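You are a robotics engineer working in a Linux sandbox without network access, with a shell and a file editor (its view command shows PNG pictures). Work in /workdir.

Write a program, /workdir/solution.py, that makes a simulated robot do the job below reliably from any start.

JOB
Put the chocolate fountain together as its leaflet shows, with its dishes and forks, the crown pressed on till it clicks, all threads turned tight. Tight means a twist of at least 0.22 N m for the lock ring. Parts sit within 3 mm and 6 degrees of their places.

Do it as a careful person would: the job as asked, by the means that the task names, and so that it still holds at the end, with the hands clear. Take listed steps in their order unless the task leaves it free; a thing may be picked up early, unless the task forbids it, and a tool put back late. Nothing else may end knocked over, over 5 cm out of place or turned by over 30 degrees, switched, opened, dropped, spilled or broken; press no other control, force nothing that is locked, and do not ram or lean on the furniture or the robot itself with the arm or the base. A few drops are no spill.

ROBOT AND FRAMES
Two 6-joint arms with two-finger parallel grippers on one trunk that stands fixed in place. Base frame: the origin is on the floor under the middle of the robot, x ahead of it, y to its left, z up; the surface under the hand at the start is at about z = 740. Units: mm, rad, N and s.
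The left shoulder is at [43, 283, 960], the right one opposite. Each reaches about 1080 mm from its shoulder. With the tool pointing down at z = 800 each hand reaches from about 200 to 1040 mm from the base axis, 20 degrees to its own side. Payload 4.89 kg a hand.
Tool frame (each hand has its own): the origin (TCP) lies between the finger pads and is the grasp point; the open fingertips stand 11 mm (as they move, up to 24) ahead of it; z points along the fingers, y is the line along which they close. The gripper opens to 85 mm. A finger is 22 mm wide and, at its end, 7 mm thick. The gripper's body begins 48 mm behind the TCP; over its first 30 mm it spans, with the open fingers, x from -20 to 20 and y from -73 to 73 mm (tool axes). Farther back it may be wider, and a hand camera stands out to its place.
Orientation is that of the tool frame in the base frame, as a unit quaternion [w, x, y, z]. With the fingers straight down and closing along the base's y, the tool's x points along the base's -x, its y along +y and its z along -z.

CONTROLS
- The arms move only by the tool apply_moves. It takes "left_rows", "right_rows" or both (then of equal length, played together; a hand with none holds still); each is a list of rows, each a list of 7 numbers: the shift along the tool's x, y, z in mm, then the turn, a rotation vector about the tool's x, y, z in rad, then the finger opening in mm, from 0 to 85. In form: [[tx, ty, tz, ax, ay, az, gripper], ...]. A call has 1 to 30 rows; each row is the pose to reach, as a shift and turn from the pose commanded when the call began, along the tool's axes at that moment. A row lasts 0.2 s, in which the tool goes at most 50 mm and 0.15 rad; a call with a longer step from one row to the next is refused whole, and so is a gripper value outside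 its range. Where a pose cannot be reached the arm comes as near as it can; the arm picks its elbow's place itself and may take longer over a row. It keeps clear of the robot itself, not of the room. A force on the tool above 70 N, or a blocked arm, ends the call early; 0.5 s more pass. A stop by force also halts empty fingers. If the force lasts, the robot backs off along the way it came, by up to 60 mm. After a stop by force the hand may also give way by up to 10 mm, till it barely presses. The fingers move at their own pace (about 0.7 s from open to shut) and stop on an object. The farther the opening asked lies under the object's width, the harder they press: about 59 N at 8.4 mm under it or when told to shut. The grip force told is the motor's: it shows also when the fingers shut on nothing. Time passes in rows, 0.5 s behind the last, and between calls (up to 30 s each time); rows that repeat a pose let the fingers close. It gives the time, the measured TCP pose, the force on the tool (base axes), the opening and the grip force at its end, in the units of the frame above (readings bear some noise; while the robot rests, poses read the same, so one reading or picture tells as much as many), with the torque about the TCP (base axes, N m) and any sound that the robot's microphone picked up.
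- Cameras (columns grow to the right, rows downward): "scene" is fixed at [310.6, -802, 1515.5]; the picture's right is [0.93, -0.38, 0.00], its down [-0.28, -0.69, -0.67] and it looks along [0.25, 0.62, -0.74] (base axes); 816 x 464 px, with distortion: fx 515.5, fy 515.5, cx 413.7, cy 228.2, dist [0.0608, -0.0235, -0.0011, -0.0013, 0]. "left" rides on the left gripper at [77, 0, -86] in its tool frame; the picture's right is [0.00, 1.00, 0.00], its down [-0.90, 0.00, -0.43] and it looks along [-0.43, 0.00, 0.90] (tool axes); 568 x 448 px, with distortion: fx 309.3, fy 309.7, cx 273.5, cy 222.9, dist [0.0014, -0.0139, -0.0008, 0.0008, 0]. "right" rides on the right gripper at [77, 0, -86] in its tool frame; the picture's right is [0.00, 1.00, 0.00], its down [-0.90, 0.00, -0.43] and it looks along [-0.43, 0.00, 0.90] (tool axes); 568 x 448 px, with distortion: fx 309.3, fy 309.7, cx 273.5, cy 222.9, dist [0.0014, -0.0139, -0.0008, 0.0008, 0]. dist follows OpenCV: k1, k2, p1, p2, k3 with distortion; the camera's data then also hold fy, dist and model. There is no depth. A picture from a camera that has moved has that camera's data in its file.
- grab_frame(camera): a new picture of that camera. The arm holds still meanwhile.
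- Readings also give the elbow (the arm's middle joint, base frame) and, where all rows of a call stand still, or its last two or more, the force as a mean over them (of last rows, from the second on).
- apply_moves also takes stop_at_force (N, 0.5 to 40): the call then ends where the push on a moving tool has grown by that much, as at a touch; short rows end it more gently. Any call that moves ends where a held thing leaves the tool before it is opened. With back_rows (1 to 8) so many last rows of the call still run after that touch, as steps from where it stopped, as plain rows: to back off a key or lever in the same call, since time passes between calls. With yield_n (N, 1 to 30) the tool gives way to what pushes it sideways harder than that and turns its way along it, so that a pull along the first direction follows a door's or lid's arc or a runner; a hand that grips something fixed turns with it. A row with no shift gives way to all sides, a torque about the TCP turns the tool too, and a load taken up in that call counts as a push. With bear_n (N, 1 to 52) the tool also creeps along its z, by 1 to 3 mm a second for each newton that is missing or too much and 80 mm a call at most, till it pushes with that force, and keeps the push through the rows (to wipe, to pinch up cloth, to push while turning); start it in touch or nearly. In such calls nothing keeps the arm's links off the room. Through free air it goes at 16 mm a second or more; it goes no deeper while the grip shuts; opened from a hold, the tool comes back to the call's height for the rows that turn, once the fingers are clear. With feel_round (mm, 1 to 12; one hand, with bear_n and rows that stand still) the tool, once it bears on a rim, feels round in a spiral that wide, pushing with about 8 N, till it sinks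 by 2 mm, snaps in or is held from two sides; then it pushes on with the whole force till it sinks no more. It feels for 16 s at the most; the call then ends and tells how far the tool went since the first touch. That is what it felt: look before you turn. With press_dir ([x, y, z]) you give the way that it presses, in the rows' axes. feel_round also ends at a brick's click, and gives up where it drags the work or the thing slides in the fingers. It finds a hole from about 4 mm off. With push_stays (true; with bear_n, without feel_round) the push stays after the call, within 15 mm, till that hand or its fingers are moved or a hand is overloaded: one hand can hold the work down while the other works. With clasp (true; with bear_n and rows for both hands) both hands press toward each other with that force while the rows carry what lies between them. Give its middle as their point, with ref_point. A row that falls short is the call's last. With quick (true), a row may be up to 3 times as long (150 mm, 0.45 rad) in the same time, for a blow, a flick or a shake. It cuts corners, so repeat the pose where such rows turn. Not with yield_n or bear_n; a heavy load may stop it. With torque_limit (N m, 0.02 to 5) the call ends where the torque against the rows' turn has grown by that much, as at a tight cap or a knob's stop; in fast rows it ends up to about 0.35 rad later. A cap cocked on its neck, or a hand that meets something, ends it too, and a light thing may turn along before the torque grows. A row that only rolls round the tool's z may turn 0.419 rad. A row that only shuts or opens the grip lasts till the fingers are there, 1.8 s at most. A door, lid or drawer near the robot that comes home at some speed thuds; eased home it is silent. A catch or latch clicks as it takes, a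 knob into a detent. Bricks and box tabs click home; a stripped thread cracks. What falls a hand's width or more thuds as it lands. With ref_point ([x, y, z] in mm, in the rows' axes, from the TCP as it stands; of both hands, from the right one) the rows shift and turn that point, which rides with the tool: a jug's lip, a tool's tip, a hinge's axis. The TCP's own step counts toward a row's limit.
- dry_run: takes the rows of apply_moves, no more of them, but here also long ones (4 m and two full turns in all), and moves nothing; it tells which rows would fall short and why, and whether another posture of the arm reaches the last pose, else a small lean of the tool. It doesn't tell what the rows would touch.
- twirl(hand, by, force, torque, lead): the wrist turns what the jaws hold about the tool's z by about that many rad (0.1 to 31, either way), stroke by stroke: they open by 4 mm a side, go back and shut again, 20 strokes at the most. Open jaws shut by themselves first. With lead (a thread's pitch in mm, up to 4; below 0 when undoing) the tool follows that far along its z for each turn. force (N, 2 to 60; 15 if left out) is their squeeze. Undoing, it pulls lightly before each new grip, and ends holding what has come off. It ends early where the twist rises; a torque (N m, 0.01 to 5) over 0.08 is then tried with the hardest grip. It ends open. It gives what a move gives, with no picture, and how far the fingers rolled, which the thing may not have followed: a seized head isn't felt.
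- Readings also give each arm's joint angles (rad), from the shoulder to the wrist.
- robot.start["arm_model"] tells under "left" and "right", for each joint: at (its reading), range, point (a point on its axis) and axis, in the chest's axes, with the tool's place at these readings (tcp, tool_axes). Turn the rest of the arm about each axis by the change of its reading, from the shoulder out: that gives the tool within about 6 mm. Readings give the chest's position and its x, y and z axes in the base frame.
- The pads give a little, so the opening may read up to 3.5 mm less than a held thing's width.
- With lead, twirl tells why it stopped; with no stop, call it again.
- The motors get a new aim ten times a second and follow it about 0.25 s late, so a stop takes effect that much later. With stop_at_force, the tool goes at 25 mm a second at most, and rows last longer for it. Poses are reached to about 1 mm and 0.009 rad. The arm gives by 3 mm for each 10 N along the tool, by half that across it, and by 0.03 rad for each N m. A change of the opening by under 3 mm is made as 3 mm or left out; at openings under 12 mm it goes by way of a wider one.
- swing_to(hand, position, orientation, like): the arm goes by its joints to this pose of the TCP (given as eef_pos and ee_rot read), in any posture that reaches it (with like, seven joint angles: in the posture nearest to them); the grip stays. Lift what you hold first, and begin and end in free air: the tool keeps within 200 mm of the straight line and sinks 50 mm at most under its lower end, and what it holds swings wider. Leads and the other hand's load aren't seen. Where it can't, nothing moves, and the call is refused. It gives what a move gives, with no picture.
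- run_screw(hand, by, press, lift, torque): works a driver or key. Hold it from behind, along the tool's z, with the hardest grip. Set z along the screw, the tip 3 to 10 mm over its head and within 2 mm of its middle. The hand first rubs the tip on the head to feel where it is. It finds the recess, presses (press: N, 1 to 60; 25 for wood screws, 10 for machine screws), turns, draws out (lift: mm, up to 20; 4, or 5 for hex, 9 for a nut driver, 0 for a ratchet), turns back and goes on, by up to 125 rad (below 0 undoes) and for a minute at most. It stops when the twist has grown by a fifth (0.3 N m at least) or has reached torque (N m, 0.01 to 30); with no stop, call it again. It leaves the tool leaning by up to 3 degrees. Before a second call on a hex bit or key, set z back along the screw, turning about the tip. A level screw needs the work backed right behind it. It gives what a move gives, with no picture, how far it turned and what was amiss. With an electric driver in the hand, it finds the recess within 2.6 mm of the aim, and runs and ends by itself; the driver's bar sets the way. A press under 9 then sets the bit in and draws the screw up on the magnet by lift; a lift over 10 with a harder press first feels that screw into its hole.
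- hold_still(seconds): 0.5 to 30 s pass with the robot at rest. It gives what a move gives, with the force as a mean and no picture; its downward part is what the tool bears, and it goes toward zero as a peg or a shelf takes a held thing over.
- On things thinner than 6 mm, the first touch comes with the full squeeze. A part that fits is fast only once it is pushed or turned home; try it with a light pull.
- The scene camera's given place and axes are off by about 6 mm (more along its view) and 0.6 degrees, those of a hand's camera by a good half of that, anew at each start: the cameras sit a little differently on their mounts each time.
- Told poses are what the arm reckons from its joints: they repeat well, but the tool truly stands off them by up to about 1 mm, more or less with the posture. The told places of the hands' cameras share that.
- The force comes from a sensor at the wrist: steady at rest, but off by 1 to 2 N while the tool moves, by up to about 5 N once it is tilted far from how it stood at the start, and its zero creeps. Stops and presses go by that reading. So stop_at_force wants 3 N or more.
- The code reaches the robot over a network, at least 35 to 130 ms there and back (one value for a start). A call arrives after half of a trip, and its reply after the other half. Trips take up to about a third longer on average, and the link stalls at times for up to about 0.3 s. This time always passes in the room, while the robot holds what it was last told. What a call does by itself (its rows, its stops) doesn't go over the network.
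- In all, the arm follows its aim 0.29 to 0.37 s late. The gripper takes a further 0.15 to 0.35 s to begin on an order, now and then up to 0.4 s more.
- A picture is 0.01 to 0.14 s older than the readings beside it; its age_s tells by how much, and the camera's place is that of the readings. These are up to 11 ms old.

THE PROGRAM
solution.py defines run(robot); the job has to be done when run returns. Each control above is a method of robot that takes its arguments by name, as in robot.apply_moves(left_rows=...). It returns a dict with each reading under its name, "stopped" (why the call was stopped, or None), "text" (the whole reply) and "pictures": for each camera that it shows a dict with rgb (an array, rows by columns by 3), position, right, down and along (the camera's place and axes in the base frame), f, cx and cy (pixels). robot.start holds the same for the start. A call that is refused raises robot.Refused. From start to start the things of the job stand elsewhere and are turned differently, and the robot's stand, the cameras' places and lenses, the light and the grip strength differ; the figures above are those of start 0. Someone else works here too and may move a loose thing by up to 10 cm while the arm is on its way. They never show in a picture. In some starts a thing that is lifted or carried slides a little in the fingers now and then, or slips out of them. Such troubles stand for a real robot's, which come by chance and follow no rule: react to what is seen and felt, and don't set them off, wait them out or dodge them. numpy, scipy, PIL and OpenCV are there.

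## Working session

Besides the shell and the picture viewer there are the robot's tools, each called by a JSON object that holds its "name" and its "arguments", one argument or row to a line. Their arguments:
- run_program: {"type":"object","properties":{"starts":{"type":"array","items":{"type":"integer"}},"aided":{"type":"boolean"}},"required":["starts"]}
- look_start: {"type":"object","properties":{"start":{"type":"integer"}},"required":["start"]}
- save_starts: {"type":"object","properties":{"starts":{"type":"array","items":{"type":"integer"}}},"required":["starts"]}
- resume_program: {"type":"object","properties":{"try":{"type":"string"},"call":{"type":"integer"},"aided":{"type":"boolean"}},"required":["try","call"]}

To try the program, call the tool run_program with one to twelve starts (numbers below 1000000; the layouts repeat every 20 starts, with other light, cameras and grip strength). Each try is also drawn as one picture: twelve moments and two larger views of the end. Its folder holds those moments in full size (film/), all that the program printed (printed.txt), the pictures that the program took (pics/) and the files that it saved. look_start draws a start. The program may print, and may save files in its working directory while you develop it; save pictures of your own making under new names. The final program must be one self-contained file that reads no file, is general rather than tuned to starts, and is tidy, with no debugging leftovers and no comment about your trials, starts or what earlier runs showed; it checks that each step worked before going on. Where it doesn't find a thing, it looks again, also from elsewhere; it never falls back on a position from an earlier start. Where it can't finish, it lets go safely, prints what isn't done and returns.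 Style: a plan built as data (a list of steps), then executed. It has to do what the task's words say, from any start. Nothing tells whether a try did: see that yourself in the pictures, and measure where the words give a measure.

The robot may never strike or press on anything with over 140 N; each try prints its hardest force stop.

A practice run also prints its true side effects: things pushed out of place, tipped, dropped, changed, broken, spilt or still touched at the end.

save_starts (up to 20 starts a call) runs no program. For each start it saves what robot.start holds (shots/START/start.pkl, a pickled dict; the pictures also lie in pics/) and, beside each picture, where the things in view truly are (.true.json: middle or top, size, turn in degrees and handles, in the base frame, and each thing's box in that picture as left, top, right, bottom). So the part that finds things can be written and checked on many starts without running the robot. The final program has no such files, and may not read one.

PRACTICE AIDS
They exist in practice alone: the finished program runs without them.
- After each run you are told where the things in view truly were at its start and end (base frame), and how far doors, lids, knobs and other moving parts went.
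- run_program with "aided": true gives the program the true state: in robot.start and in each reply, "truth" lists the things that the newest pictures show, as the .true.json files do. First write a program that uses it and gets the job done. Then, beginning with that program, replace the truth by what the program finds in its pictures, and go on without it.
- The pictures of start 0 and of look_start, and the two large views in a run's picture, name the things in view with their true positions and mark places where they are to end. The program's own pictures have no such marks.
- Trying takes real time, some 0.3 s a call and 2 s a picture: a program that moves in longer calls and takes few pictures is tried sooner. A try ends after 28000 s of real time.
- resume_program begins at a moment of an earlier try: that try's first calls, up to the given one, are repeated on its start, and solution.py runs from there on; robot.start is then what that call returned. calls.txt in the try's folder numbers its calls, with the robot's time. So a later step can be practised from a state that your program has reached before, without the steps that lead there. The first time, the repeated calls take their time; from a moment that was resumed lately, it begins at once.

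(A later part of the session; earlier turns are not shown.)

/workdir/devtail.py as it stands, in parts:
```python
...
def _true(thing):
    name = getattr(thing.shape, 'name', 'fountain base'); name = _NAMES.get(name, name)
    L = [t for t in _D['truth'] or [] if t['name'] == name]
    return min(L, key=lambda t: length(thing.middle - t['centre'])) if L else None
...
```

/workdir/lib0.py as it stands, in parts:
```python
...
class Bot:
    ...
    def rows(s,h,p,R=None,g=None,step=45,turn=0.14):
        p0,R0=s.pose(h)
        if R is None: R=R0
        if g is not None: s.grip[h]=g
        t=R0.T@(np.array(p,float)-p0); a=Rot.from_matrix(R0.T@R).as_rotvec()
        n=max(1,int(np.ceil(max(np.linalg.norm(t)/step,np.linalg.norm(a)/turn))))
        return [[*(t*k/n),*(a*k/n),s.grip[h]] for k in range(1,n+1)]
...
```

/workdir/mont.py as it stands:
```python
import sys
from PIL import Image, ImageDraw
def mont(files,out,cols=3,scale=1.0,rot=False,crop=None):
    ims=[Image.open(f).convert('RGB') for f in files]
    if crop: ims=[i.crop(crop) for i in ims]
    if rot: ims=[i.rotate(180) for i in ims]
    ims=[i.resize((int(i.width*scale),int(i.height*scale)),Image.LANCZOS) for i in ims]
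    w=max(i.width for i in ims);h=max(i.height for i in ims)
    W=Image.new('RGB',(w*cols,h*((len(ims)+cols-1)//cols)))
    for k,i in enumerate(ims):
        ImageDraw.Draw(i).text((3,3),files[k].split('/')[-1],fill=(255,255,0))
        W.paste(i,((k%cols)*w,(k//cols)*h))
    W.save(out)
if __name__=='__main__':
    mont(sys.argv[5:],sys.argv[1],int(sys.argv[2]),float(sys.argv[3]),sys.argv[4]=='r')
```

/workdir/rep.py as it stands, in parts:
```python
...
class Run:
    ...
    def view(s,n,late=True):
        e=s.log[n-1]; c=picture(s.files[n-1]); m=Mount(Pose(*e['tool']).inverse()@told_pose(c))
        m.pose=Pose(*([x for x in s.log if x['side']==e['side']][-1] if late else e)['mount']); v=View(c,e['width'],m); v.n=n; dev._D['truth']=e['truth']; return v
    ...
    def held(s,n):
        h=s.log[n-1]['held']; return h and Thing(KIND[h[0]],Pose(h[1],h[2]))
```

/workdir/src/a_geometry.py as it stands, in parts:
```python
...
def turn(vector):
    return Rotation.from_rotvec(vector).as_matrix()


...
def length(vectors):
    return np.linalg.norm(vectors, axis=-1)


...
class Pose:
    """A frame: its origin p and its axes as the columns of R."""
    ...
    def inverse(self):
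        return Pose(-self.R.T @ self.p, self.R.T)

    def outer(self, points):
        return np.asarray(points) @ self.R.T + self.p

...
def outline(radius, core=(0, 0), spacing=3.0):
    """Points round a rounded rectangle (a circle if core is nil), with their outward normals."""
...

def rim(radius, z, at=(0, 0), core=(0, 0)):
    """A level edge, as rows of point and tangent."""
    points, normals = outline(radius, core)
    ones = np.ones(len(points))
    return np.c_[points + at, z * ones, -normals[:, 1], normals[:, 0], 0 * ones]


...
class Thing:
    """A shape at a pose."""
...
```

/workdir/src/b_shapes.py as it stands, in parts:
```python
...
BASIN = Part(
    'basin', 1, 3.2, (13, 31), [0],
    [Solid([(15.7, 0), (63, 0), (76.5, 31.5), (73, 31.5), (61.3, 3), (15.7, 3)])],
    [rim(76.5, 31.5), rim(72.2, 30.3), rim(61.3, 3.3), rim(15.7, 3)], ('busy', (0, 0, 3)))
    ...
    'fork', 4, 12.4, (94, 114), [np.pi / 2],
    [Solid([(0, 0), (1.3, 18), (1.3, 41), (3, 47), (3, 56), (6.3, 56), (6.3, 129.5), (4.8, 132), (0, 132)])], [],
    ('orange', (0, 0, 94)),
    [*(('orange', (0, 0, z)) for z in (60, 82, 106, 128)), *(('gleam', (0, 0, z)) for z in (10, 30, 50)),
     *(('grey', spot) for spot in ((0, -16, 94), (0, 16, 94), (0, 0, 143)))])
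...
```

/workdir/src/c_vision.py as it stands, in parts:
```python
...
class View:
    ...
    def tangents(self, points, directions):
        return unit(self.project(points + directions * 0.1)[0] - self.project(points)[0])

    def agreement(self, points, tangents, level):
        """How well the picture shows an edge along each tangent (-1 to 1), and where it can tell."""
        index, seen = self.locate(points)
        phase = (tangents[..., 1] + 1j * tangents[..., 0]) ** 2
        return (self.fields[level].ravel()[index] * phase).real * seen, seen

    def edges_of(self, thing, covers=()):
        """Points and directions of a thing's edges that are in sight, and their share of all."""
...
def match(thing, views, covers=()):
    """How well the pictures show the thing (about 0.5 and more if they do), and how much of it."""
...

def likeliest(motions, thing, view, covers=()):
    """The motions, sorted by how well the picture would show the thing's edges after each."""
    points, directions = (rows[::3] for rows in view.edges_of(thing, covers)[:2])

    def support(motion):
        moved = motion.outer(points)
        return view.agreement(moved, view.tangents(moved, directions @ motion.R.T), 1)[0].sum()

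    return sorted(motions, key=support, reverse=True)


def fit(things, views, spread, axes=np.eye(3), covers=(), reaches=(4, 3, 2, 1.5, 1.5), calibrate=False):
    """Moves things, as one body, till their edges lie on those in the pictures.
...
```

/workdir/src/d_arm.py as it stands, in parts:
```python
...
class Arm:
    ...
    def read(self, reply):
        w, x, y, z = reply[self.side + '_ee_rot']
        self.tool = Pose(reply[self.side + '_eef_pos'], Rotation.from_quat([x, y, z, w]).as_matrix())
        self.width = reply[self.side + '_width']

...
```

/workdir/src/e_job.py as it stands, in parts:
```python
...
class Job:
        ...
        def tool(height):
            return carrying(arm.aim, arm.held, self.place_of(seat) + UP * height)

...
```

```bash
cd /workdir && cat devtail.py && cat rep.py && cat dev.py && cat tmp/t16.py tmp/t15.py && ls runs && nproc && free -g
```

```text
# ======== development aids
import pickle, time as _time
np.set_printoptions(precision=1, suppress=True, linewidth=220, legacy='1.25')
_D = {'truth': None, 'n': 0, 'job': None, 'last': {}, 'clock': 0, 'log': [], 'save': True}
_NAMES = {'dish': 'dip dish', 'basin': 'steel basin', 'auger': 'plastic auger', 'tower': 'steel tower', 'crown': 'fountain crown', 'fork': 'dipping fork'}
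def watch(job): _D['job'] = job
def said(arm, reply, options):
    _D['clock'] = reply['clock']
    extra = [l[:260] for l in reply['text'].split('\n') if l and not l.startswith(('left', 'right', 'chest', 'clock'))]
    extra = [e.replace("the commanded pose now lies on the row's line, as far along as the tool got", '') for e in extra]
    if extra: print('    said t=%.0f' % reply['clock'], arm.tool.p, 'w', arm.width, 'F', reply[arm.side + '_force'], extra)
def shot(arm, view, reply):
    _D['truth'] = reply.get('truth'); _D['n'] += 1; view.n = _D['n']
    job = _D['job']
    _D['log'].append(dict(n=view.n, side=arm.side, tool=(arm.tool.p, arm.tool.R), width=arm.width, mount=(arm.mount.pose.p, arm.mount.pose.R), truth=_D['truth'],
        held=arm.held and (arm.held.shape.name, arm.held.pose.p, arm.held.pose.R), things=[(getattr(t.shape, 'name', 'base' if t.shape is BASE else 'leaflet'), t.pose.p, t.pose.R) for t in job.things]))
    pickle.dump(_D['log'], open('log.pkl', 'wb'))
    for thing in job.loose:
        t = _true(thing)
        if t and len([u for u in _D['truth'] if u['name'] == t['name']]) == thing.shape.count and length(thing.middle - t['centre']) > 6 and not getattr(thing, 'told', 0):
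            thing.told = 1; print('    TRUTH elsewhere', t['name'], t['centre'], t['tilt'], 'believed', thing.middle, 'pic', view.n, 'tool', arm.tool.p)
def _true(thing):
    name = getattr(thing.shape, 'name', 'fountain base'); name = _NAMES.get(name, name)
    L = [t for t in _D['truth'] or [] if t['name'] == name]
    return min(L, key=lambda t: length(thing.middle - t['centre'])) if L else None
def note(*a, show=None, check=None):
    if check is not None and _true(check):
        t = _true(check); a += ('| err', check.middle - t['centre'], 'tilt', t['tilt'], round(np.degrees(check.pose.lean), 1))
    if show and _D['save']:
        v, things = show; sc = 1.0; im = v.rgb.astype(np.uint8).copy()
        for k, t in enumerate(things):
            for p in v.project(v.edges_of(t, things)[0])[0][::2]: cv2.circle(im, tuple(np.round(p * 4).astype(int)), 2, (0, 255, 0) if k == 0 else (0, 160, 255), -1, cv2.LINE_AA, 2)
        cv2.imwrite('ov%03d_%s.jpg' % (v.n, a[0]), im[::-1, ::-1, ::-1]); a += ('#%d' % v.n,)
    print('   ', *a, flush=True)
# replay helpers: views and states of an earlier run
from dev import *
import dev, pickle
KIND={p.name:p for p in PARTS}; KIND.update(base=BASE,leaflet=LEAFLET)
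class Run:
    def __init__(s,d):
        s.d=glob.glob('/workdir/runs/*'+d)[-1] if not d.startswith('/') else d; s.log=pickle.load(open(s.d+'/log.pkl','rb'))
        s.files=[f for f in sorted(glob.glob(s.d+'/pics/*.png'),key=lambda f:int(os.path.basename(f).split('_')[0])) if '/000_' not in f]
    def view(s,n,late=True):
        e=s.log[n-1]; c=picture(s.files[n-1]); m=Mount(Pose(*e['tool']).inverse()@told_pose(c))
        m.pose=Pose(*([x for x in s.log if x['side']==e['side']][-1] if late else e)['mount']); v=View(c,e['width'],m); v.n=n; dev._D['truth']=e['truth']; return v
    def things(s,n): return [Thing(KIND[k],Pose(p,R)) for k,p,R in s.log[n-1]['things']]
    def held(s,n):
        h=s.log[n-1]['held']; return h and Thing(KIND[h[0]],Pose(h[1],h[2]))
# offline helpers
import json,glob,sys,time,os
import numpy as np, cv2
from PIL import Image
np.set_printoptions(precision=2,suppress=True,linewidth=200)
exec(''.join(open(f).read() for f in sorted(glob.glob('/workdir/src/*.py')))+open('/workdir/devtail.py').read())
_D['save']=False
_c,_s=np.cos(0.444),np.sin(0.444)
NOM=Pose([76.8,0,-85.5],np.array([[0,1,0],[-_c,0,-_s],[-_s,0,_c]]).T)
def picture(path):
    c=json.load(open(path.replace('.png','.json'))); c['rgb']=np.array(Image.open(path).convert('RGB')); return c
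def view(path,mount,opening=85):
    c=picture(path)
    v=View(c,opening,mount); v.path=path; return v
def survey(s):
    d=glob.glob('/workdir/runs/0[01][09]_start%d'%(100+s))[0]
    F=[f for f in sorted(glob.glob(d+'/pics/*.png')) if '000_' not in f]
    M={'left':Mount(NOM),'right':Mount(NOM)}
    V=[view(f,M['left' if 'left' in f else 'right']) for f in F]
    T={}
    for tag,w,tr in json.load(open(d+'/seen.json')):
        for t in tr or []: T[(t['name'],tuple(t['centre']))]=t
    return V,list(T.values()),M
def overlay(v,things,sc=1.0,covers=(),mask=False,crop=None):
    im=v.rgb.astype(np.uint8).copy()
    if mask: im[v.free_depth<500]=im[v.free_depth<500]//2+np.array([0,0,70],np.uint8)
    im=cv2.resize(im,None,fx=sc,fy=sc,interpolation=cv2.INTER_CUBIC); c=None
    for t in things:
        P,_,_=v.edges_of(t,[x for x in covers if x is not t])
        for p in v.project(P)[0]: cv2.circle(im,tuple(np.round(((p+.5)*sc-.5)*4).astype(int)),2,(0,255,0),-1,cv2.LINE_AA,2)
    if crop:
        m=(v.project(things[0].middle)[0]+.5)*sc; im=cv2.getRectSubPix(im,(crop,crop),(float(m[0]),float(m[1])))
    return im[::-1,::-1]
def sheet(ims,cols,out='/workdir/tmp/m.png'):
    ims=[np.dstack([i]*3) if i.ndim==2 else i for i in ims]
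    while len(ims)%cols: ims.append(ims[0]*0)
    Image.fromarray(np.vstack([np.hstack(ims[i:i+cols]) for i in range(0,len(ims),cols)]).astype(np.uint8)).save(out)
from rep import *
for r in sys.argv[1:]:
    R=Run(r); print(r); seen=set()
    for n in range(17,len(R.log)+1):
        h=R.held(n)
        if not h or R.log[n-2]['held']: continue
        v=R.view(n); t=Thing(h.shape,v.tool@h.pose); tr=dev._true(t)
        if tr: print('  ',n,h.shape.name,'truth-believed (world)',tr['centre']-t.middle,'tilt',tr['tilt'],'match',round(match(t,[v])[0],2), R.log[n-1]['width'])
from rep import *
ims=[]
for r,n in (('start201',65),('start201',66),('start201',79),('start202',68),('start203',65),('start204',65)):
    R=Run(r); v=R.view(n); h=R.held(n)
    t=Thing(FORK,v.tool@h.pose) if h else min([t for t in R.things(n) if t.shape is FORK],key=lambda t:length(t.middle-v.tool.p))
    p=v.project(t.pose.outer(UP*70))[0]; sc=4
    a=cv2.getRectSubPix(cv2.resize(v.rgb,None,fx=sc,fy=sc,interpolation=cv2.INTER_CUBIC),(150,1200),(float(p[0]*sc+1.5),float(p[1]*sc+1.5)+50)).clip(0,255)[::-1,::-1]
    b=cv2.getRectSubPix(np.ascontiguousarray(overlay(v,[t],sc)[::-1,::-1]),(150,1200),(float(p[0]*sc+1.5),float(p[1]*sc+1.5)+50))[::-1,::-1]
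    ims+=[(a/255)**.7*255,(b/255)**.7*255]
sheet(ims,12)
002_start2
003_start2
004_start3
005_start0
006_start0
007_start0
008_start0
009_start100
009_start101
009_start102
009_start103
009_start104
009_start105
009_start106
009_start107
009_start108
009_start109
010_start110
010_start111
010_start112
010_start113
010_start114
010_start115
010_start116
010_start117
010_start118
010_start119
011_start200
012_start200
013_start200
014_start201
014_start202
014_start203
014_start204
2
               total        used        free      shared  buff/cache   available
Mem:               3           0           3           0           0           3
Swap:              0           0           0
```

```bash
cd /workdir && cat runs/014_start202/printed.txt | cut -c1-330 | tail -90
```

```text
    TOOLDIFF [-0.7  0.2 -0.9]
    load [0.42, 0.51, 0.51, 0.39, 0.51] moved [-1.4  0.2  0.9] [-0.1 -0.1  0.1] | err [ 0.5  0.7 -0.3] tilt 0 0.3 #47
    fountain 0.42 0.05 [-0.2 -0.2  0. ] -0.1
    said t=376 [653.3 -88.9 888.4] w 46.4 F [0.8, -1.4, -0.8] ['stopped in row 1 (left hand): the force on the tool changed by as much as was asked; ']
    down [-0.1 -0.2  0.4]
    TOOLDIFF [-0.6  0.6 -1. ]
    check large tier 0.62 0.34 [-0.3 -0.  -0.8] 0.7 | err [ 0.8 -0.2 -0.8] tilt 0 0.7 #48
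done: large tier onto the tower
    choice 2.03 right [ 801.2 -291.4  756. ] [-0.3  0.8 -0. ]
    sight medium tier [(0.32, array([-0.3,  0.3, -0. ]))] #49
    sight medium tier [(0.33, array([-0.1, -0.1, -0. ]))] #50
    grip 42.4 [-0.9  0.8 -0.2]
    load [0.57, 0.54, 0.53, 0.54, 0.53] moved [-0.4  0.4  0.8] [-0.1  0.1  0.1] | err [-0.3 -0.2 -0.7] tilt 0 0.3 #51
    fountain 0.66 0.15 [-0.4 -0.7  0. ] -0.2
    said t=409 [652.9 -94.1 918.2] w 42.4 F [-0.8, -0.1, 1.3] ['stopped in row 24 (right hand): the force on the tool changed by as much as was asked; ']
    down [ 0.3  0.3 -0.4]
    check medium tier 0.48 0.59 [ 0.2  0.1 -0.3] 1.9 | err [-0.5  0.1 -0.3] tilt 1 1.9 #52
done: medium tier onto the tower
    choice 0.34 right [ 886.1 -513.4  755. ] [-0.3 -0.   0. ]
    sight small tier [(0.31, array([-0.4,  0.4, -0. ]))] #53
    sight small tier [(0.28, array([ 0.4, -0.4, -0. ]))] #54
    grip 37.6 [-0.7  0.3 -0.2]
    load [0.47, 0.44, 0.44, 0.42, 0.25] moved [-0.4  0.3  0.5] [ 0.3 -0.9  0. ] | err [ 0.1 -0.2 -0.6] tilt 0 0.9 #55
    fountain 0.59 0.48 [ 0.  -0.4  0. ] 0.1
    down [ 0.5  0.3 -0.4]
    check small tier 0.4 0.74 [ 0.8  0.3 -1.5] 1.3 | err [ 0.2  0.1 -1.5] tilt 0 1.3 #56
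done: small tier onto the tower
    choice 0.05 right [ 736.6 -570.7  752.5] [-0.8 -0.  -0. ]
    sight crown [(0.33, array([ 0.1,  0. , -0. ]))] #57
    sight crown [(0.33, array([-0.8,  1.5,  0. ]))] #58
    grip 47.2 [ 0.5 -1.8 -0.1]
    said t=452 [ 718.2 -450.2  878.3] w 38.9 F [-0.1, -0.8, 1.1] ['stopped in row 5 (right hand): the held thing left the tool; the commanded pose is now the measured one']
  the crown slipped out of the fingers
    found crown 0.44 [ 759.1 -472.6  752.5] 0.0 | err [ 0.1 -0.6  0.5] tilt 0 0.0
    choice 0.02 right [ 759.1 -472.6  752.5] [-0.3 -0.   0. ]
    sight crown [(0.3, array([-0.4,  0.2,  0. ]))] #61
    sight crown [(0.31, array([-0.1,  0.4,  0. ]))] #62
    grip 46.4 [ 0.4 -0.6 -0.1]
    load [0.45, 0.41, 0.39, 0.41, 0.38] moved [-0.3  0.3 -0.6] [ 0.1 -1.1  0. ] | err [-0.6  0.4  0.4] tilt 0 1.0 #63
    fountain 0.59 0.48 [-0. -0.  0.] 0.0
    said t=479 [662.8 -92.6 975.6] w 46.4 F [-0.6, -1.1, 2.1] ['stopped in row 7 (right hand): the force on the tool changed by as much as was asked; ']
    down [0.5 0.2 2.6]
    check crown 0.49 0.94 [0.5 0.2 1.5] 1.4 | err [ 0.3 -0.1 -0.5] tilt 0 1.4 #64
done: crown onto the tower
    fountain 0.58 0.51 [-0.   0.4  0. ] 0.0
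    said t=489 [662.1 -91.4 990.4] w 34.0 F [-0.1, -1.0, 1.4] ['stopped in row 5 (right hand): the force on the tool changed by as much as was asked; ']
    said t=491 [662.2 -91.4 989. ] w 34.8 F [-1.9, -1.7, 21.8] ['heard: snap']
done: crown pressed till it clicks
    choice 0.33 right [ 571.3 -342.9  746.3] [-1.6 -0.8  0. ]
    sight fork [(0.36, array([-0.1, -1.2, -0. ]))] #66
    sight fork [(0.34, array([ 0.2, -0.2,  0. ]))] #67
    grip 12.4 [ 0.6  0.4 -0.1]
    load [0.48, 0.51, 0.48, 0.48, 0.5] moved [-20.2   0.1  23.4] [  0.1 -20.   -0.1] | err [ 4.8  2.5 -4.2] tilt 2 20.0 #68
    fountain 0.64 0.17 [0.  0.3 0. ] -0.3
    load [0.38, 0.42, 0.35, 0.3, 0.35] moved [  8.4  -0.4 -10.4] [ 0.3  6.8 -0.1] | err [ 0.7 -0.1 -0.9] tilt 19 6.9 #69
    fountain 0.55 0.27 [ 0.2 -0.2  0. ] 0.1
    load [0.45, 0.42, 0.42, 0.4, 0.38] moved [ 0.3  0.3 -0.3] [-0.1  0.1  0.1] | err [-0.1  0.4 -0.6] tilt 12 0.2 #70
    fountain 0.56 0.26 [-0.4 -0.   0. ] -0.0
    said t=520 [ 748.5 -175.4  941.4] w 12.4 F [-0.7, -0.4, 0.1] ['stopped in row 6 (right hand): the force on the tool changed by as much as was asked; ']
    down [ 0.5  0.3 54.1]
    said t=527 [ 749.8 -174.2  883. ] w 12.4 F [-1.1, -0.1, 1.3] ['the right tool went since the first touch: [1.3, 1.3, -17.2]', 'stopped in row 3 (right hand): it sank and bears again, or is held from two sides; the commanded pose is now the measured one']
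    felt [ 3.   1.9 -4.2]
    check fork -0.03 0.52 [ 2.5  2.7 -4.5] 0.9 | err [-72.4 -76.5  83.5] tilt 90 0.9 #71
  the fork is not on its seat
    TOOLDIFF [-0.7  0.8 -0.6]
    found fork 0.23 [831.1 -91.6 746.3] 1.57 | err [0.1 0.4 0.3] tilt 90 90.0
    choice 0.37 right [ 493.6 -280.3  746.3] [-1.8 -0.8 -0. ]
    sight fork [(0.35, array([ 0.2, -0.1, -0. ]))] #80
    sight fork [(0.32, array([-0.3, -0.6,  0. ])), (0.12, array([4. , 4.8, 0. ]))] #81
    grip 12.4 [ 1.1  0.3 -1.1]
    load [0.46, 0.49, 0.43, 0.47, 0.46] moved [-20.3  -0.7  14.4] [  0.4 -20.1  -0.3] | err [0.9 0.7 0.7] tilt 1 20.1 #82
    fountain 0.6 0.17 [-0.1 -0.1  0. ] -0.1
    load [0.47, 0.44, 0.45, 0.41, 0.49] moved [ 2.8 -0.2  0.1] [ 0.2  0.6 -0.1] | err [-0.1 -0.5 -1. ] tilt 20 0.8 #83
    fountain 0.53 0.27 [ 0.3 -0.1  0. ] 0.1
    said t=594 [ 756.  -171.1  897.5] w 12.4 F [-0.5, -1.0, -0.2] ['stopped in row 17 (right hand): the force on the tool changed by as much as was asked; ']
    down [ 1.   1.5 11.2]
    said t=603 [ 747.6 -173.2  861.1] w 12.4 F [-1.5, -1.7, 0.7] ['the right tool went since the first touch: [-7.9, -1.5, -20.8]', 'stopped in row 3 (right hand): it sank and bears again, or is held from two sides; the commanded pose is now the measured one']
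    felt [-15.7  -6.3  -3.7]
    TRUTH elsewhere dipping fork [599.0, -313.0, 746.0] 90 believed [ 629.4 -284.1  746.3] pic 84 tool [ 747.7 -173.7  963.6]
    check fork 0.03 1.0 [-14.5  -5.9  -3.4] 4.1 | err [85.3 28.6 60.4] tilt 90 4.1 #84
  the fork is not on its seat
    inspect fork [789.5 408.8 746.3]
    TOOLDIFF [ 1.6 -0.3 -0.3]
    inspect fork [631.9 362.4 746.3]
    TOOLDIFF [ 1.4 -0.2 -0.2]
    inspect fork [777.7 412.5 746.3]
    TOOLDIFF [ 1.4 -0.4 -0.3]
    inspect fork [631.8 411.2 746.3]
    TOOLDIFF [ 2.  -0.2 -0.2]
Stopped, as the fork is nowhere to be seen. Not done: fork 1 into its holder; fork 2 into its holder; fork 3 into its holder; fork 4 into its holder
```

```bash
cd /workdir && ls runs/014_start203/ | head -80 && python3 mont.py tmp/m.png 3 1 n $(ls runs/014_start203/ov06[2-7]*.jpg | head -6)
```

```text
calls.txt
film
film.png
log.pkl
ov019_sight.jpg
ov020_sight.jpg
ov021_load.jpg
ov022_check.jpg
ov023_sight.jpg
ov024_sight.jpg
ov025_load.jpg
ov026_check.jpg
ov027_sight.jpg
ov028_sight.jpg
ov029_load.jpg
ov030_load.jpg
ov031_check.jpg
ov032_sight.jpg
ov033_sight.jpg
ov034_load.jpg
ov035_check.jpg
ov037_check.jpg
ov038_sight.jpg
ov039_sight.jpg
ov040_load.jpg
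ov041_check.jpg
ov042_sight.jpg
ov043_sight.jpg
ov044_load.jpg
ov045_check.jpg
ov046_sight.jpg
ov047_sight.jpg
ov048_load.jpg
ov049_check.jpg
ov050_sight.jpg
ov051_sight.jpg
ov052_load.jpg
ov053_check.jpg
ov054_sight.jpg
ov055_sight.jpg
ov056_load.jpg
ov057_check.jpg
ov058_sight.jpg
ov059_sight.jpg
ov060_load.jpg
ov061_check.jpg
ov063_sight.jpg
ov064_sight.jpg
ov065_load.jpg
ov066_load.jpg
ov067_load.jpg
ov068_load.jpg
ov069_check.jpg
ov078_sight.jpg
ov079_sight.jpg
ov080_load.jpg
ov081_load.jpg
ov082_load.jpg
ov083_load.jpg
ov084_check.jpg
pics
printed.txt
solution.py
```

```bash
cd /workdir && python3 mont.py tmp/m.png 3 1 n runs/014_start203/ov06[3-8]*.jpg
```

```text
(no output)
```

View /workdir/tmp/m.png

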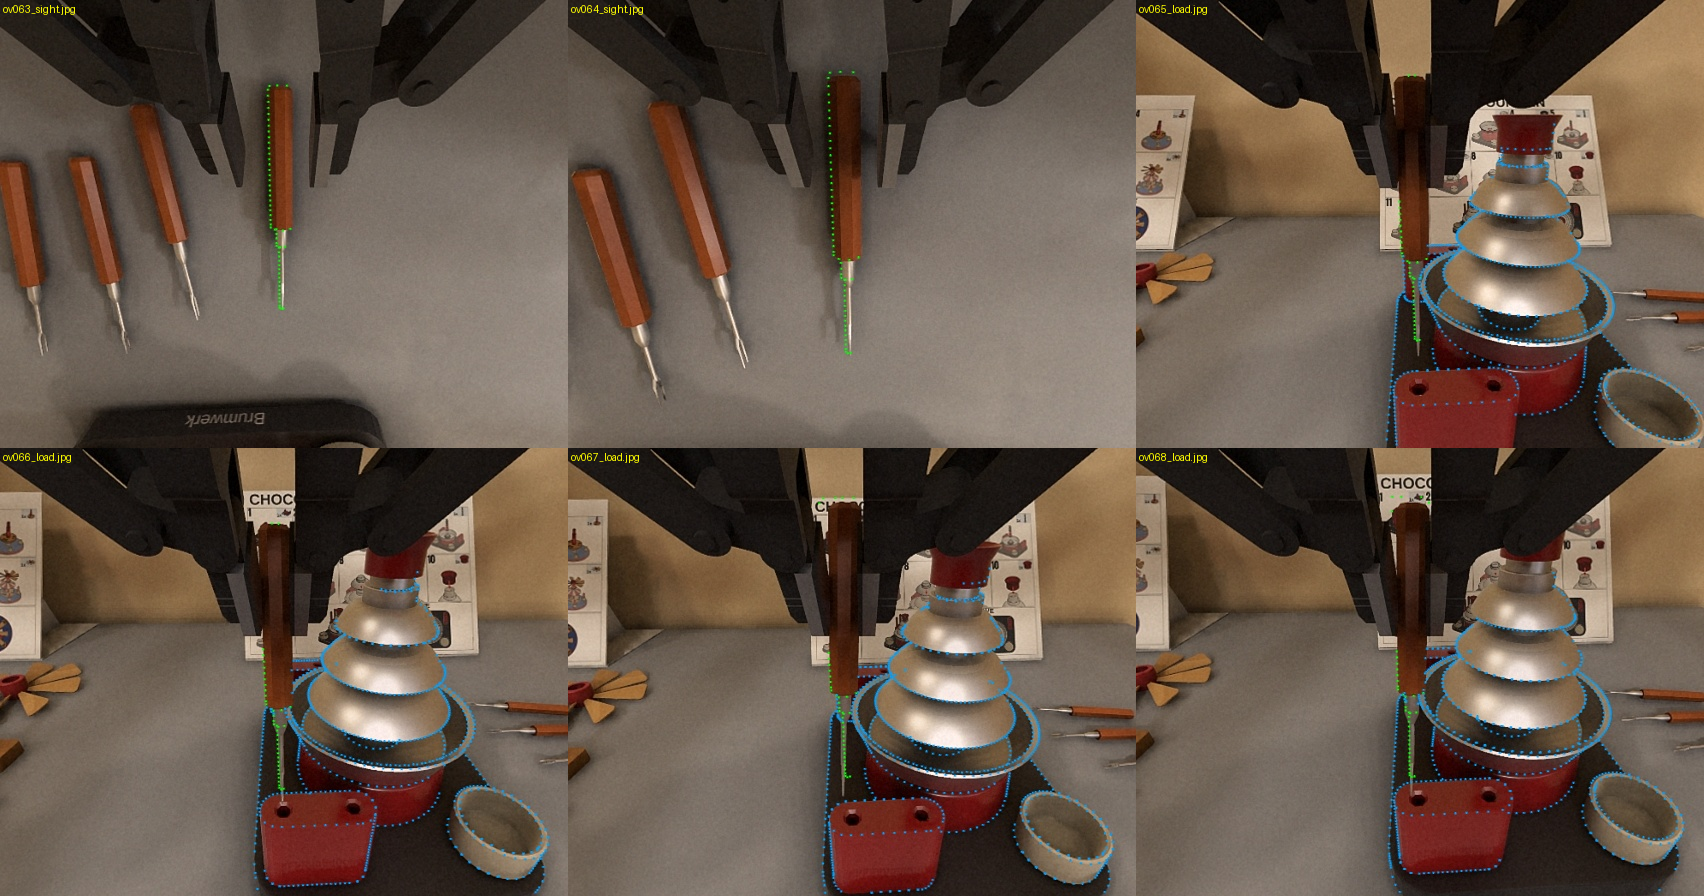

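```bash
cd /workdir/tmp && ../py t16.py start200 start201 start202 start203 start204 2>&1 | cut -c1-150; ../py t15.py
```

```text
start200
   19 dish truth-believed (world) [-0.5  0.8  0.6] tilt 0 match 0.56 55.6
   23 dish truth-believed (world) [-0.4 -0.1  0. ] tilt 0 match 0.45 55.6
   29 basin truth-believed (world) [ 5.3  2.4 -0.6] tilt 1 match 0.13 4.0
   34 lock ring truth-believed (world) [-1.2 -0.5 -0.6] tilt 0 match 0.39 50.8
   46 auger truth-believed (world) [-0.2 -1.1  0.1] tilt 0 match 0.34 21.6
   50 tower truth-believed (world) [-1.2 -1.1  0.9] tilt 0 match 0.38 29.6
   54 large tier truth-believed (world) [-0.6 -1.3  0.7] tilt 0 match 0.36 47.2
   58 medium tier truth-believed (world) [ 0.1 -0.2  0.3] tilt 0 match 0.33 42.0
   62 small tier truth-believed (world) [ 0.1 -0.5 -0.2] tilt 0 match 0.38 37.2
   66 crown truth-believed (world) [ 0.3 -0.5  0.7] tilt 0 match 0.22 47.6
start201
   21 dish truth-believed (world) [ 0.5 -0.1  0.2] tilt 0 match 0.39 55.4
   25 dish truth-believed (world) [ 0.7 -0.8  0. ] tilt 0 match 0.45 55.4
   29 basin truth-believed (world) [ 6.2 -3.3 -0.7] tilt 1 match 0.09 4.3
   34 lock ring truth-believed (world) [ 0.9 -0.1  0.1] tilt 0 match 0.4 51.1
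   41 auger truth-believed (world) [0.6 0.7 0.3] tilt 0 match 0.26 21.1
   45 tower truth-believed (world) [0.3 0.  0.2] tilt 0 match 0.36 29.2
   49 large tier truth-believed (world) [1.8 0.7 1.2] tilt 0 match 0.19 46.0
   53 medium tier truth-believed (world) [1.6 0.8 0.1] tilt 0 match 0.32 42.5
   57 small tier truth-believed (world) [ 0.5  0.5 -0.1] tilt 0 match 0.37 37.4
   61 crown truth-believed (world) [ 0.  -0.   0.3] tilt 0 match 0.31 47.6
   66 fork truth-believed (world) [ 0.5 -0.4 -0.2] tilt 1 match 0.5 12.5
   79 fork truth-believed (world) [0.  0.4 0.1] tilt 0 match 0.24 12.5
   83 fork truth-believed (world) [0.  0.2 0.3] tilt 0 match 0.52 12.5
start202
   19 dish truth-believed (world) [-0.1  0.4 -0.2] tilt 0 match 0.5 54.8
   23 dish truth-believed (world) [ 0.3 -0.5  0. ] tilt 0 match 0.52 55.2
   27 basin truth-believed (world) [-2.6 -0.1 -0.4] tilt 1 match 0.16 5.2
   32 lock ring truth-believed (world) [ 0.3 -0.4 -0.3] tilt 0 match 0.37 50.9
   39 auger truth-believed (world) [-0.9  0.   0.4] tilt 0 match 0.31 21.6
   43 tower truth-believed (world) [ 0.6 -0.7  0.7] tilt 0 match 0.33 30.0
   47 large tier truth-believed (world) [ 1.2 -0.9  0.6] tilt 0 match 0.26 46.4
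   51 medium tier truth-believed (world) [1.  0.9 0.4] tilt 0 match 0.4 42.4
   55 small tier truth-believed (world) [-0.1  0.6  0.2] tilt 0 match 0.35 37.6
   63 crown truth-believed (world) [ 0.7 -0.1  0.2] tilt 0 match 0.3 46.4
   68 fork truth-believed (world) [ 2.2  1.8 -2.2] tilt 2 match 0.49 12.4
   82 fork truth-believed (world) [ 0.7  0.3 -0.6] tilt 1 match 0.41 12.4
start203
   21 dish truth-believed (world) [ 0.4  0.2 -0.2] tilt 0 match 0.42 54.9
   25 dish truth-believed (world) [0.2 0.2 0.2] tilt 0 match 0.36 56.0
   29 basin truth-believed (world) [ 3.8  4.  -0.4] tilt 1 match 0.12 3.1
   34 lock ring truth-believed (world) [ 0.6  0.8 -0. ] tilt 0 match 0.26 51.1
   40 auger truth-believed (world) [ 0.   0.5 -0.4] tilt 0 match 0.21 21.3
   44 tower truth-believed (world) [-1.4  0.5  0.1] tilt 0 match 0.19 30.1
   48 large tier truth-believed (world) [1.1 0.1 0.1] tilt 0 match 0.25 46.9
   52 medium tier truth-believed (world) [1.3 0.7 0.5] tilt 0 match 0.27 42.3
   56 small tier truth-believed (world) [0.5 1.1 0.3] tilt 0 match 0.24 37.4
   60 crown truth-believed (world) [ 0.2  0.2 -0.1] tilt 0 match 0.31 47.6
   65 fork truth-believed (world) [ 0.4  0.1 -1.3] tilt 1 match 0.49 12.2
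   80 fork truth-believed (world) [ 0.6 -0.2  0.5] tilt 1 match 0.43 12.2
start204
   19 dish truth-believed (world) [1.2 0.5 0.1] tilt 0 match 0.45 55.7
   23 dish truth-believed (world) [ 1.1 -0.3  0.6] tilt 0 match 0.53 54.8
   27 basin truth-believed (world) [ 3.  -2.4 -0.8] tilt 1 match 0.14 5.2
   32 lock ring truth-believed (world) [ 2.2  0.2 -0.4] tilt 0 match 0.33 51.9
   39 auger truth-believed (world) [ 0.4 -0.4  0. ] tilt 0 match 0.22 21.2
   43 tower truth-believed (world) [0.1 0.1 0.1] tilt 1 match 0.28 29.9
   47 large tier truth-believed (world) [ 2.5 -0.2  0.3] tilt 0 match 0.25 46.4
   51 medium tier truth-believed (world) [3.5 1.4 0.6] tilt 0 match 0.23 41.2
   56 small tier truth-believed (world) [ 1.5 -0.3  0.5] tilt 0 match 0.36 36.8
   60 crown truth-believed (world) [1.9 2.3 0.2] tilt 0 match 0.2 46.7
   65 fork truth-believed (world) [ 1.3 -0.   1. ] tilt 0 match 0.55 12.5
```

View /workdir/tmp/m.png

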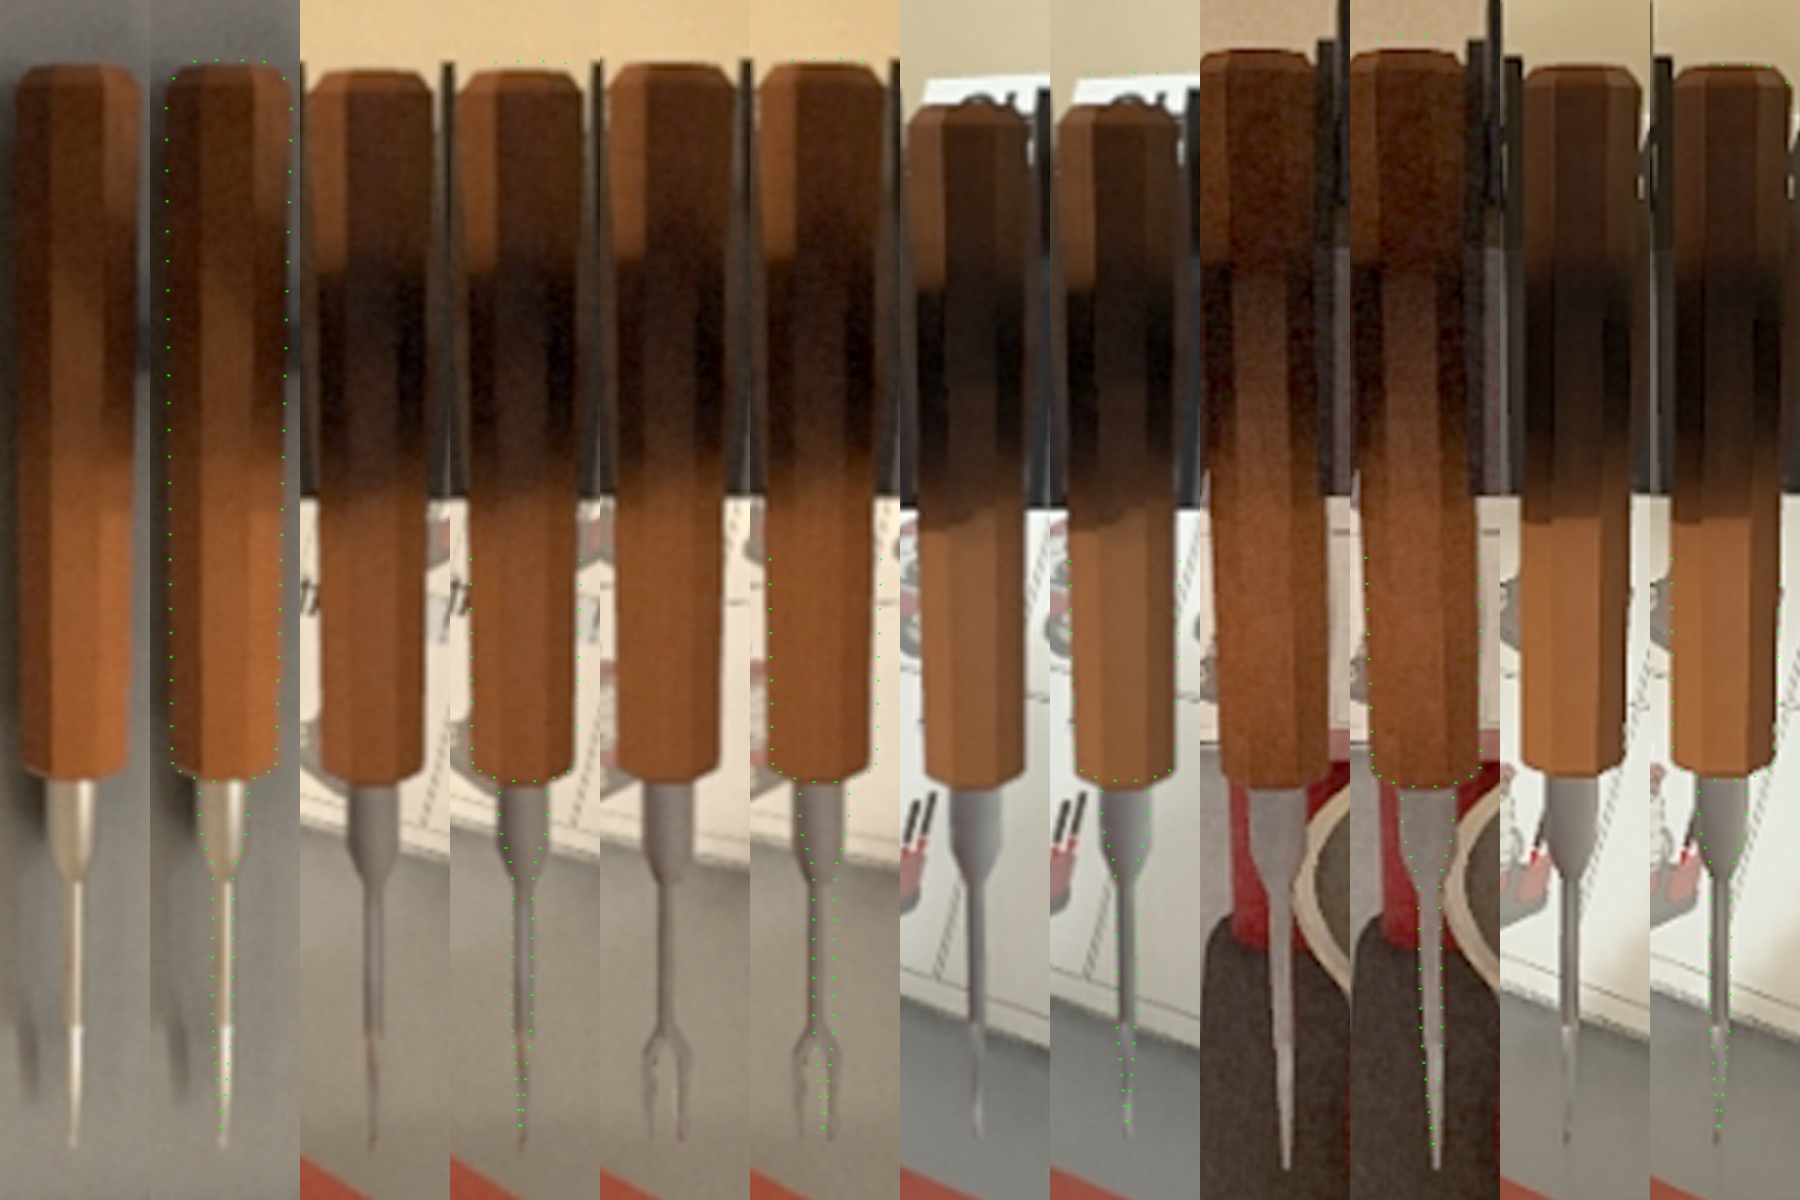

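```bash
cd /workdir && python3 - <<'E'
import re
def sub(f,a,b,n=1):
    s=open(f).read(); assert s.count(a)>=1,(f,a); open(f,'w').write(s.replace(a,b) if n==0 else s.replace(a,b,n))
sub('src/a_geometry.py','''def rim(radius, z, at=(0, 0), core=(0, 0)):
    """A level edge, as rows of point and tangent."""
    points, normals = outline(radius, core)''','''def rim(radius, z, at=(0, 0), core=(0, 0), spacing=3.0):
    """A level edge, as rows of point and tangent."""
    points, normals = outline(radius, core, spacing)''')
sub('src/b_shapes.py','''(4.8, 132), (0, 132)])], [],
''','''(4.8, 132), (0, 132)])],
    [rim(6.3, 56, spacing=1), rim(4.8, 132, spacing=1)],
''')
sub('src/c_vision.py','''def likeliest(motions, thing, view, covers=()):
    """The motions, sorted by how well the picture would show the thing's edges after each."""
    points, directions = (rows[::3] for rows in view.edges_of(thing, covers)[:2])

    def support(motion):
        moved = motion.outer(points)
        return view.agreement(moved, view.tangents(moved, directions @ motion.R.T), 1)[0].sum()

    return sorted(motions, key=support, reverse=True)
''','''def likeliest(motions, thing, view, covers=(), doubt=0.0):
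    """The motions, sorted by how well the picture would show the thing's edges after each.

    Each millimetre that a motion shifts an edge counts against it by doubt.
    """
    points, directions, _ = view.edges_of(thing, covers)
    if not len(points):
        return []
    points, directions = (rows[::len(rows) // 150 + 1] for rows in (points, directions))
    places, turns = np.array([m.p for m in motions]), np.array([m.R.T for m in motions])
    moved = places[:, None] + points @ turns
    support = view.agreement(moved, view.tangents(moved, directions @ turns), 1)[0].mean(1)
    return [motions[i] for i in np.argsort(doubt * length(moved - points).max(1) - support)]
''')
E
cat > tmp/t17.py <<'E'
# perturb the in-hand belief on recorded pictures, see what sight_load makes of it
from rep import *
rng=np.random.default_rng(0)
class A: pass
def load2(view, held, DOUBT=0.003):
    part, start = held.shape, view.tool @ held.pose
    pads = view.tool @ Pose([0, 0, 12])
    slides = [pads @ Pose([x, 0, z], turn([0, swing, 0])) @ pads.inverse()
              for x, z, swing in itertools.product(range(-12, 13, 2), range(-8, 17, 2), np.arange(-0.36, 0.37, 0.04))]
    found = []
    for pose in [start] + [slide @ start for slide in likeliest(slides, Thing(part, start), view, doubt=DOUBT)[:4]]:
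        thing = Thing(part, pose)
        sway = 0.04 if part is BASIN else 0.012
        fit([thing], [view], [1.5, 1, 1, sway, SW, sway], view.tool.R)
        shift = length(thing.pose.outer(part.hull) - start.outer(part.hull)).max()
        found.append((match(thing, [view])[0] - DOUBT*shift+ 0.02 * (pose is start), thing))
    return max(found, key=lambda entry: entry[0])
kinds=sys.argv[1].split(','); DO=float(sys.argv[2]); SW=float(sys.argv[3])
res={}
for r in ('start200','start201','start202','start203','start204'):
    R=Run(r)
    for n in range(17,len(R.log)+1):
        h=R.held(n)
        if not h or R.log[n-2]['held'] or (h.shape.name not in kinds and kinds!=['all']): continue
        v=R.view(n); t0=Thing(h.shape,v.tool@h.pose); tr=dev._true(t0)
        if not tr: continue
        q,t=load2(v,h,DO); ref=t
        line='%s %d %-11s q %.2f err %s lean %.1f/%d foot moved %s |'%(r,n,h.shape.name,q,t.middle-tr['centre'],np.degrees(t.pose.lean),tr['tilt'],t.pose.p-t0.pose.p)
        for k,(sx,sa) in enumerate([(4,0),(4,0),(3,.05),(3,.05),(1,.15),(1,.15)]):
            a=rng.uniform(0,6.28); pads=Pose([0,0,12]); m=pads@Pose([sx*np.cos(a),0,sx*np.sin(a)],turn([0,sa*(-1)**k,0]))@pads.inverse()
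            q,t=load2(v,Thing(h.shape,m@v.tool.inverse()@ref.pose),DO)
            e=length((t.pose.p-ref.pose.p)[:2]); line+=' %.1f(%.2f)'%(e,q); res.setdefault((h.shape.name,k//2),[]).append(e)
        print(line,flush=True)
for k,v in res.items(): print(k,np.round(np.percentile(v,[50,80,100]),1))
E
cd tmp && time ../py t17.py fork 0.004 0.02
```

```text
start201 66 fork        q 0.58 err [-0.5  0.7 -0.5] lean 0.6/1 foot moved [ 0.2 -0.2 -0.7] | 2.8(0.56) 0.1(0.56) 4.8(0.54) 5.8(0.58) 10.1(0.53) 6.9(0.56)
start201 79 fork        q 0.56 err [-0.1  0.4 -0.3] lean 4.9/0 foot moved [ 4.7  3.4 -0. ] | 0.4(0.57) 0.4(0.56) 0.4(0.57) 2.4(0.58) 0.7(0.51) 1.5(0.52)
start201 83 fork        q 0.55 err [-0.  -0.9 -0.6] lean 4.4/0 foot moved [ 1.6  4.1 -0.1] | 0.5(0.54) 2.5(0.54) 1.4(0.52) 2.9(0.56) 0.5(0.49) 1.6(0.50)
start202 68 fork        q 0.60 err [-3.1 -2.1  1.7] lean 0.4/2 foot moved [-0.6 -0.3 -0.5] | 3.8(0.55) 3.0(0.55) 0.4(0.56) 3.2(0.58) 4.7(0.54) 4.6(0.56)
start202 82 fork        q 0.58 err [ 0.3  0.2 -0.5] lean 2.6/1 foot moved [ 3.7  1.7 -1. ] | 0.2(0.58) 0.2(0.58) 3.4(0.54) 2.6(0.58) 6.9(0.52) 1.5(0.52)
start203 65 fork        q 0.57 err [0.1 0.1 0.4] lean 0.3/1 foot moved [ 0.3 -0.2 -0.9] | 0.1(0.55) 0.8(0.57) 0.7(0.54) 3.2(0.55) 2.5(0.51) 5.1(0.53)
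start203 80 fork        q 0.56 err [ 0.3  0.6 -0.2] lean 0.6/1 foot moved [ 0.8 -0.2  0.3] | 0.2(0.53) 3.4(0.52) 3.5(0.52) 3.8(0.51) 11.1(0.50) 7.3(0.50)
start204 65 fork        q 0.58 err [-1.1  0.3 -0.9] lean 0.2/0 foot moved [0.2 0.3 0.1] | 3.1(0.56) 2.9(0.54) 3.0(0.57) 3.5(0.58) 1.7(0.52) 7.2(0.56)
('fork', 0) [0.6 3.  3.8]
('fork', 1) [3.1 3.5 5.8]
('fork', 2) [ 4.6  7.2 11.1]
real	0m9.888s
user	0m9.699s
sys	0m0.416s
```

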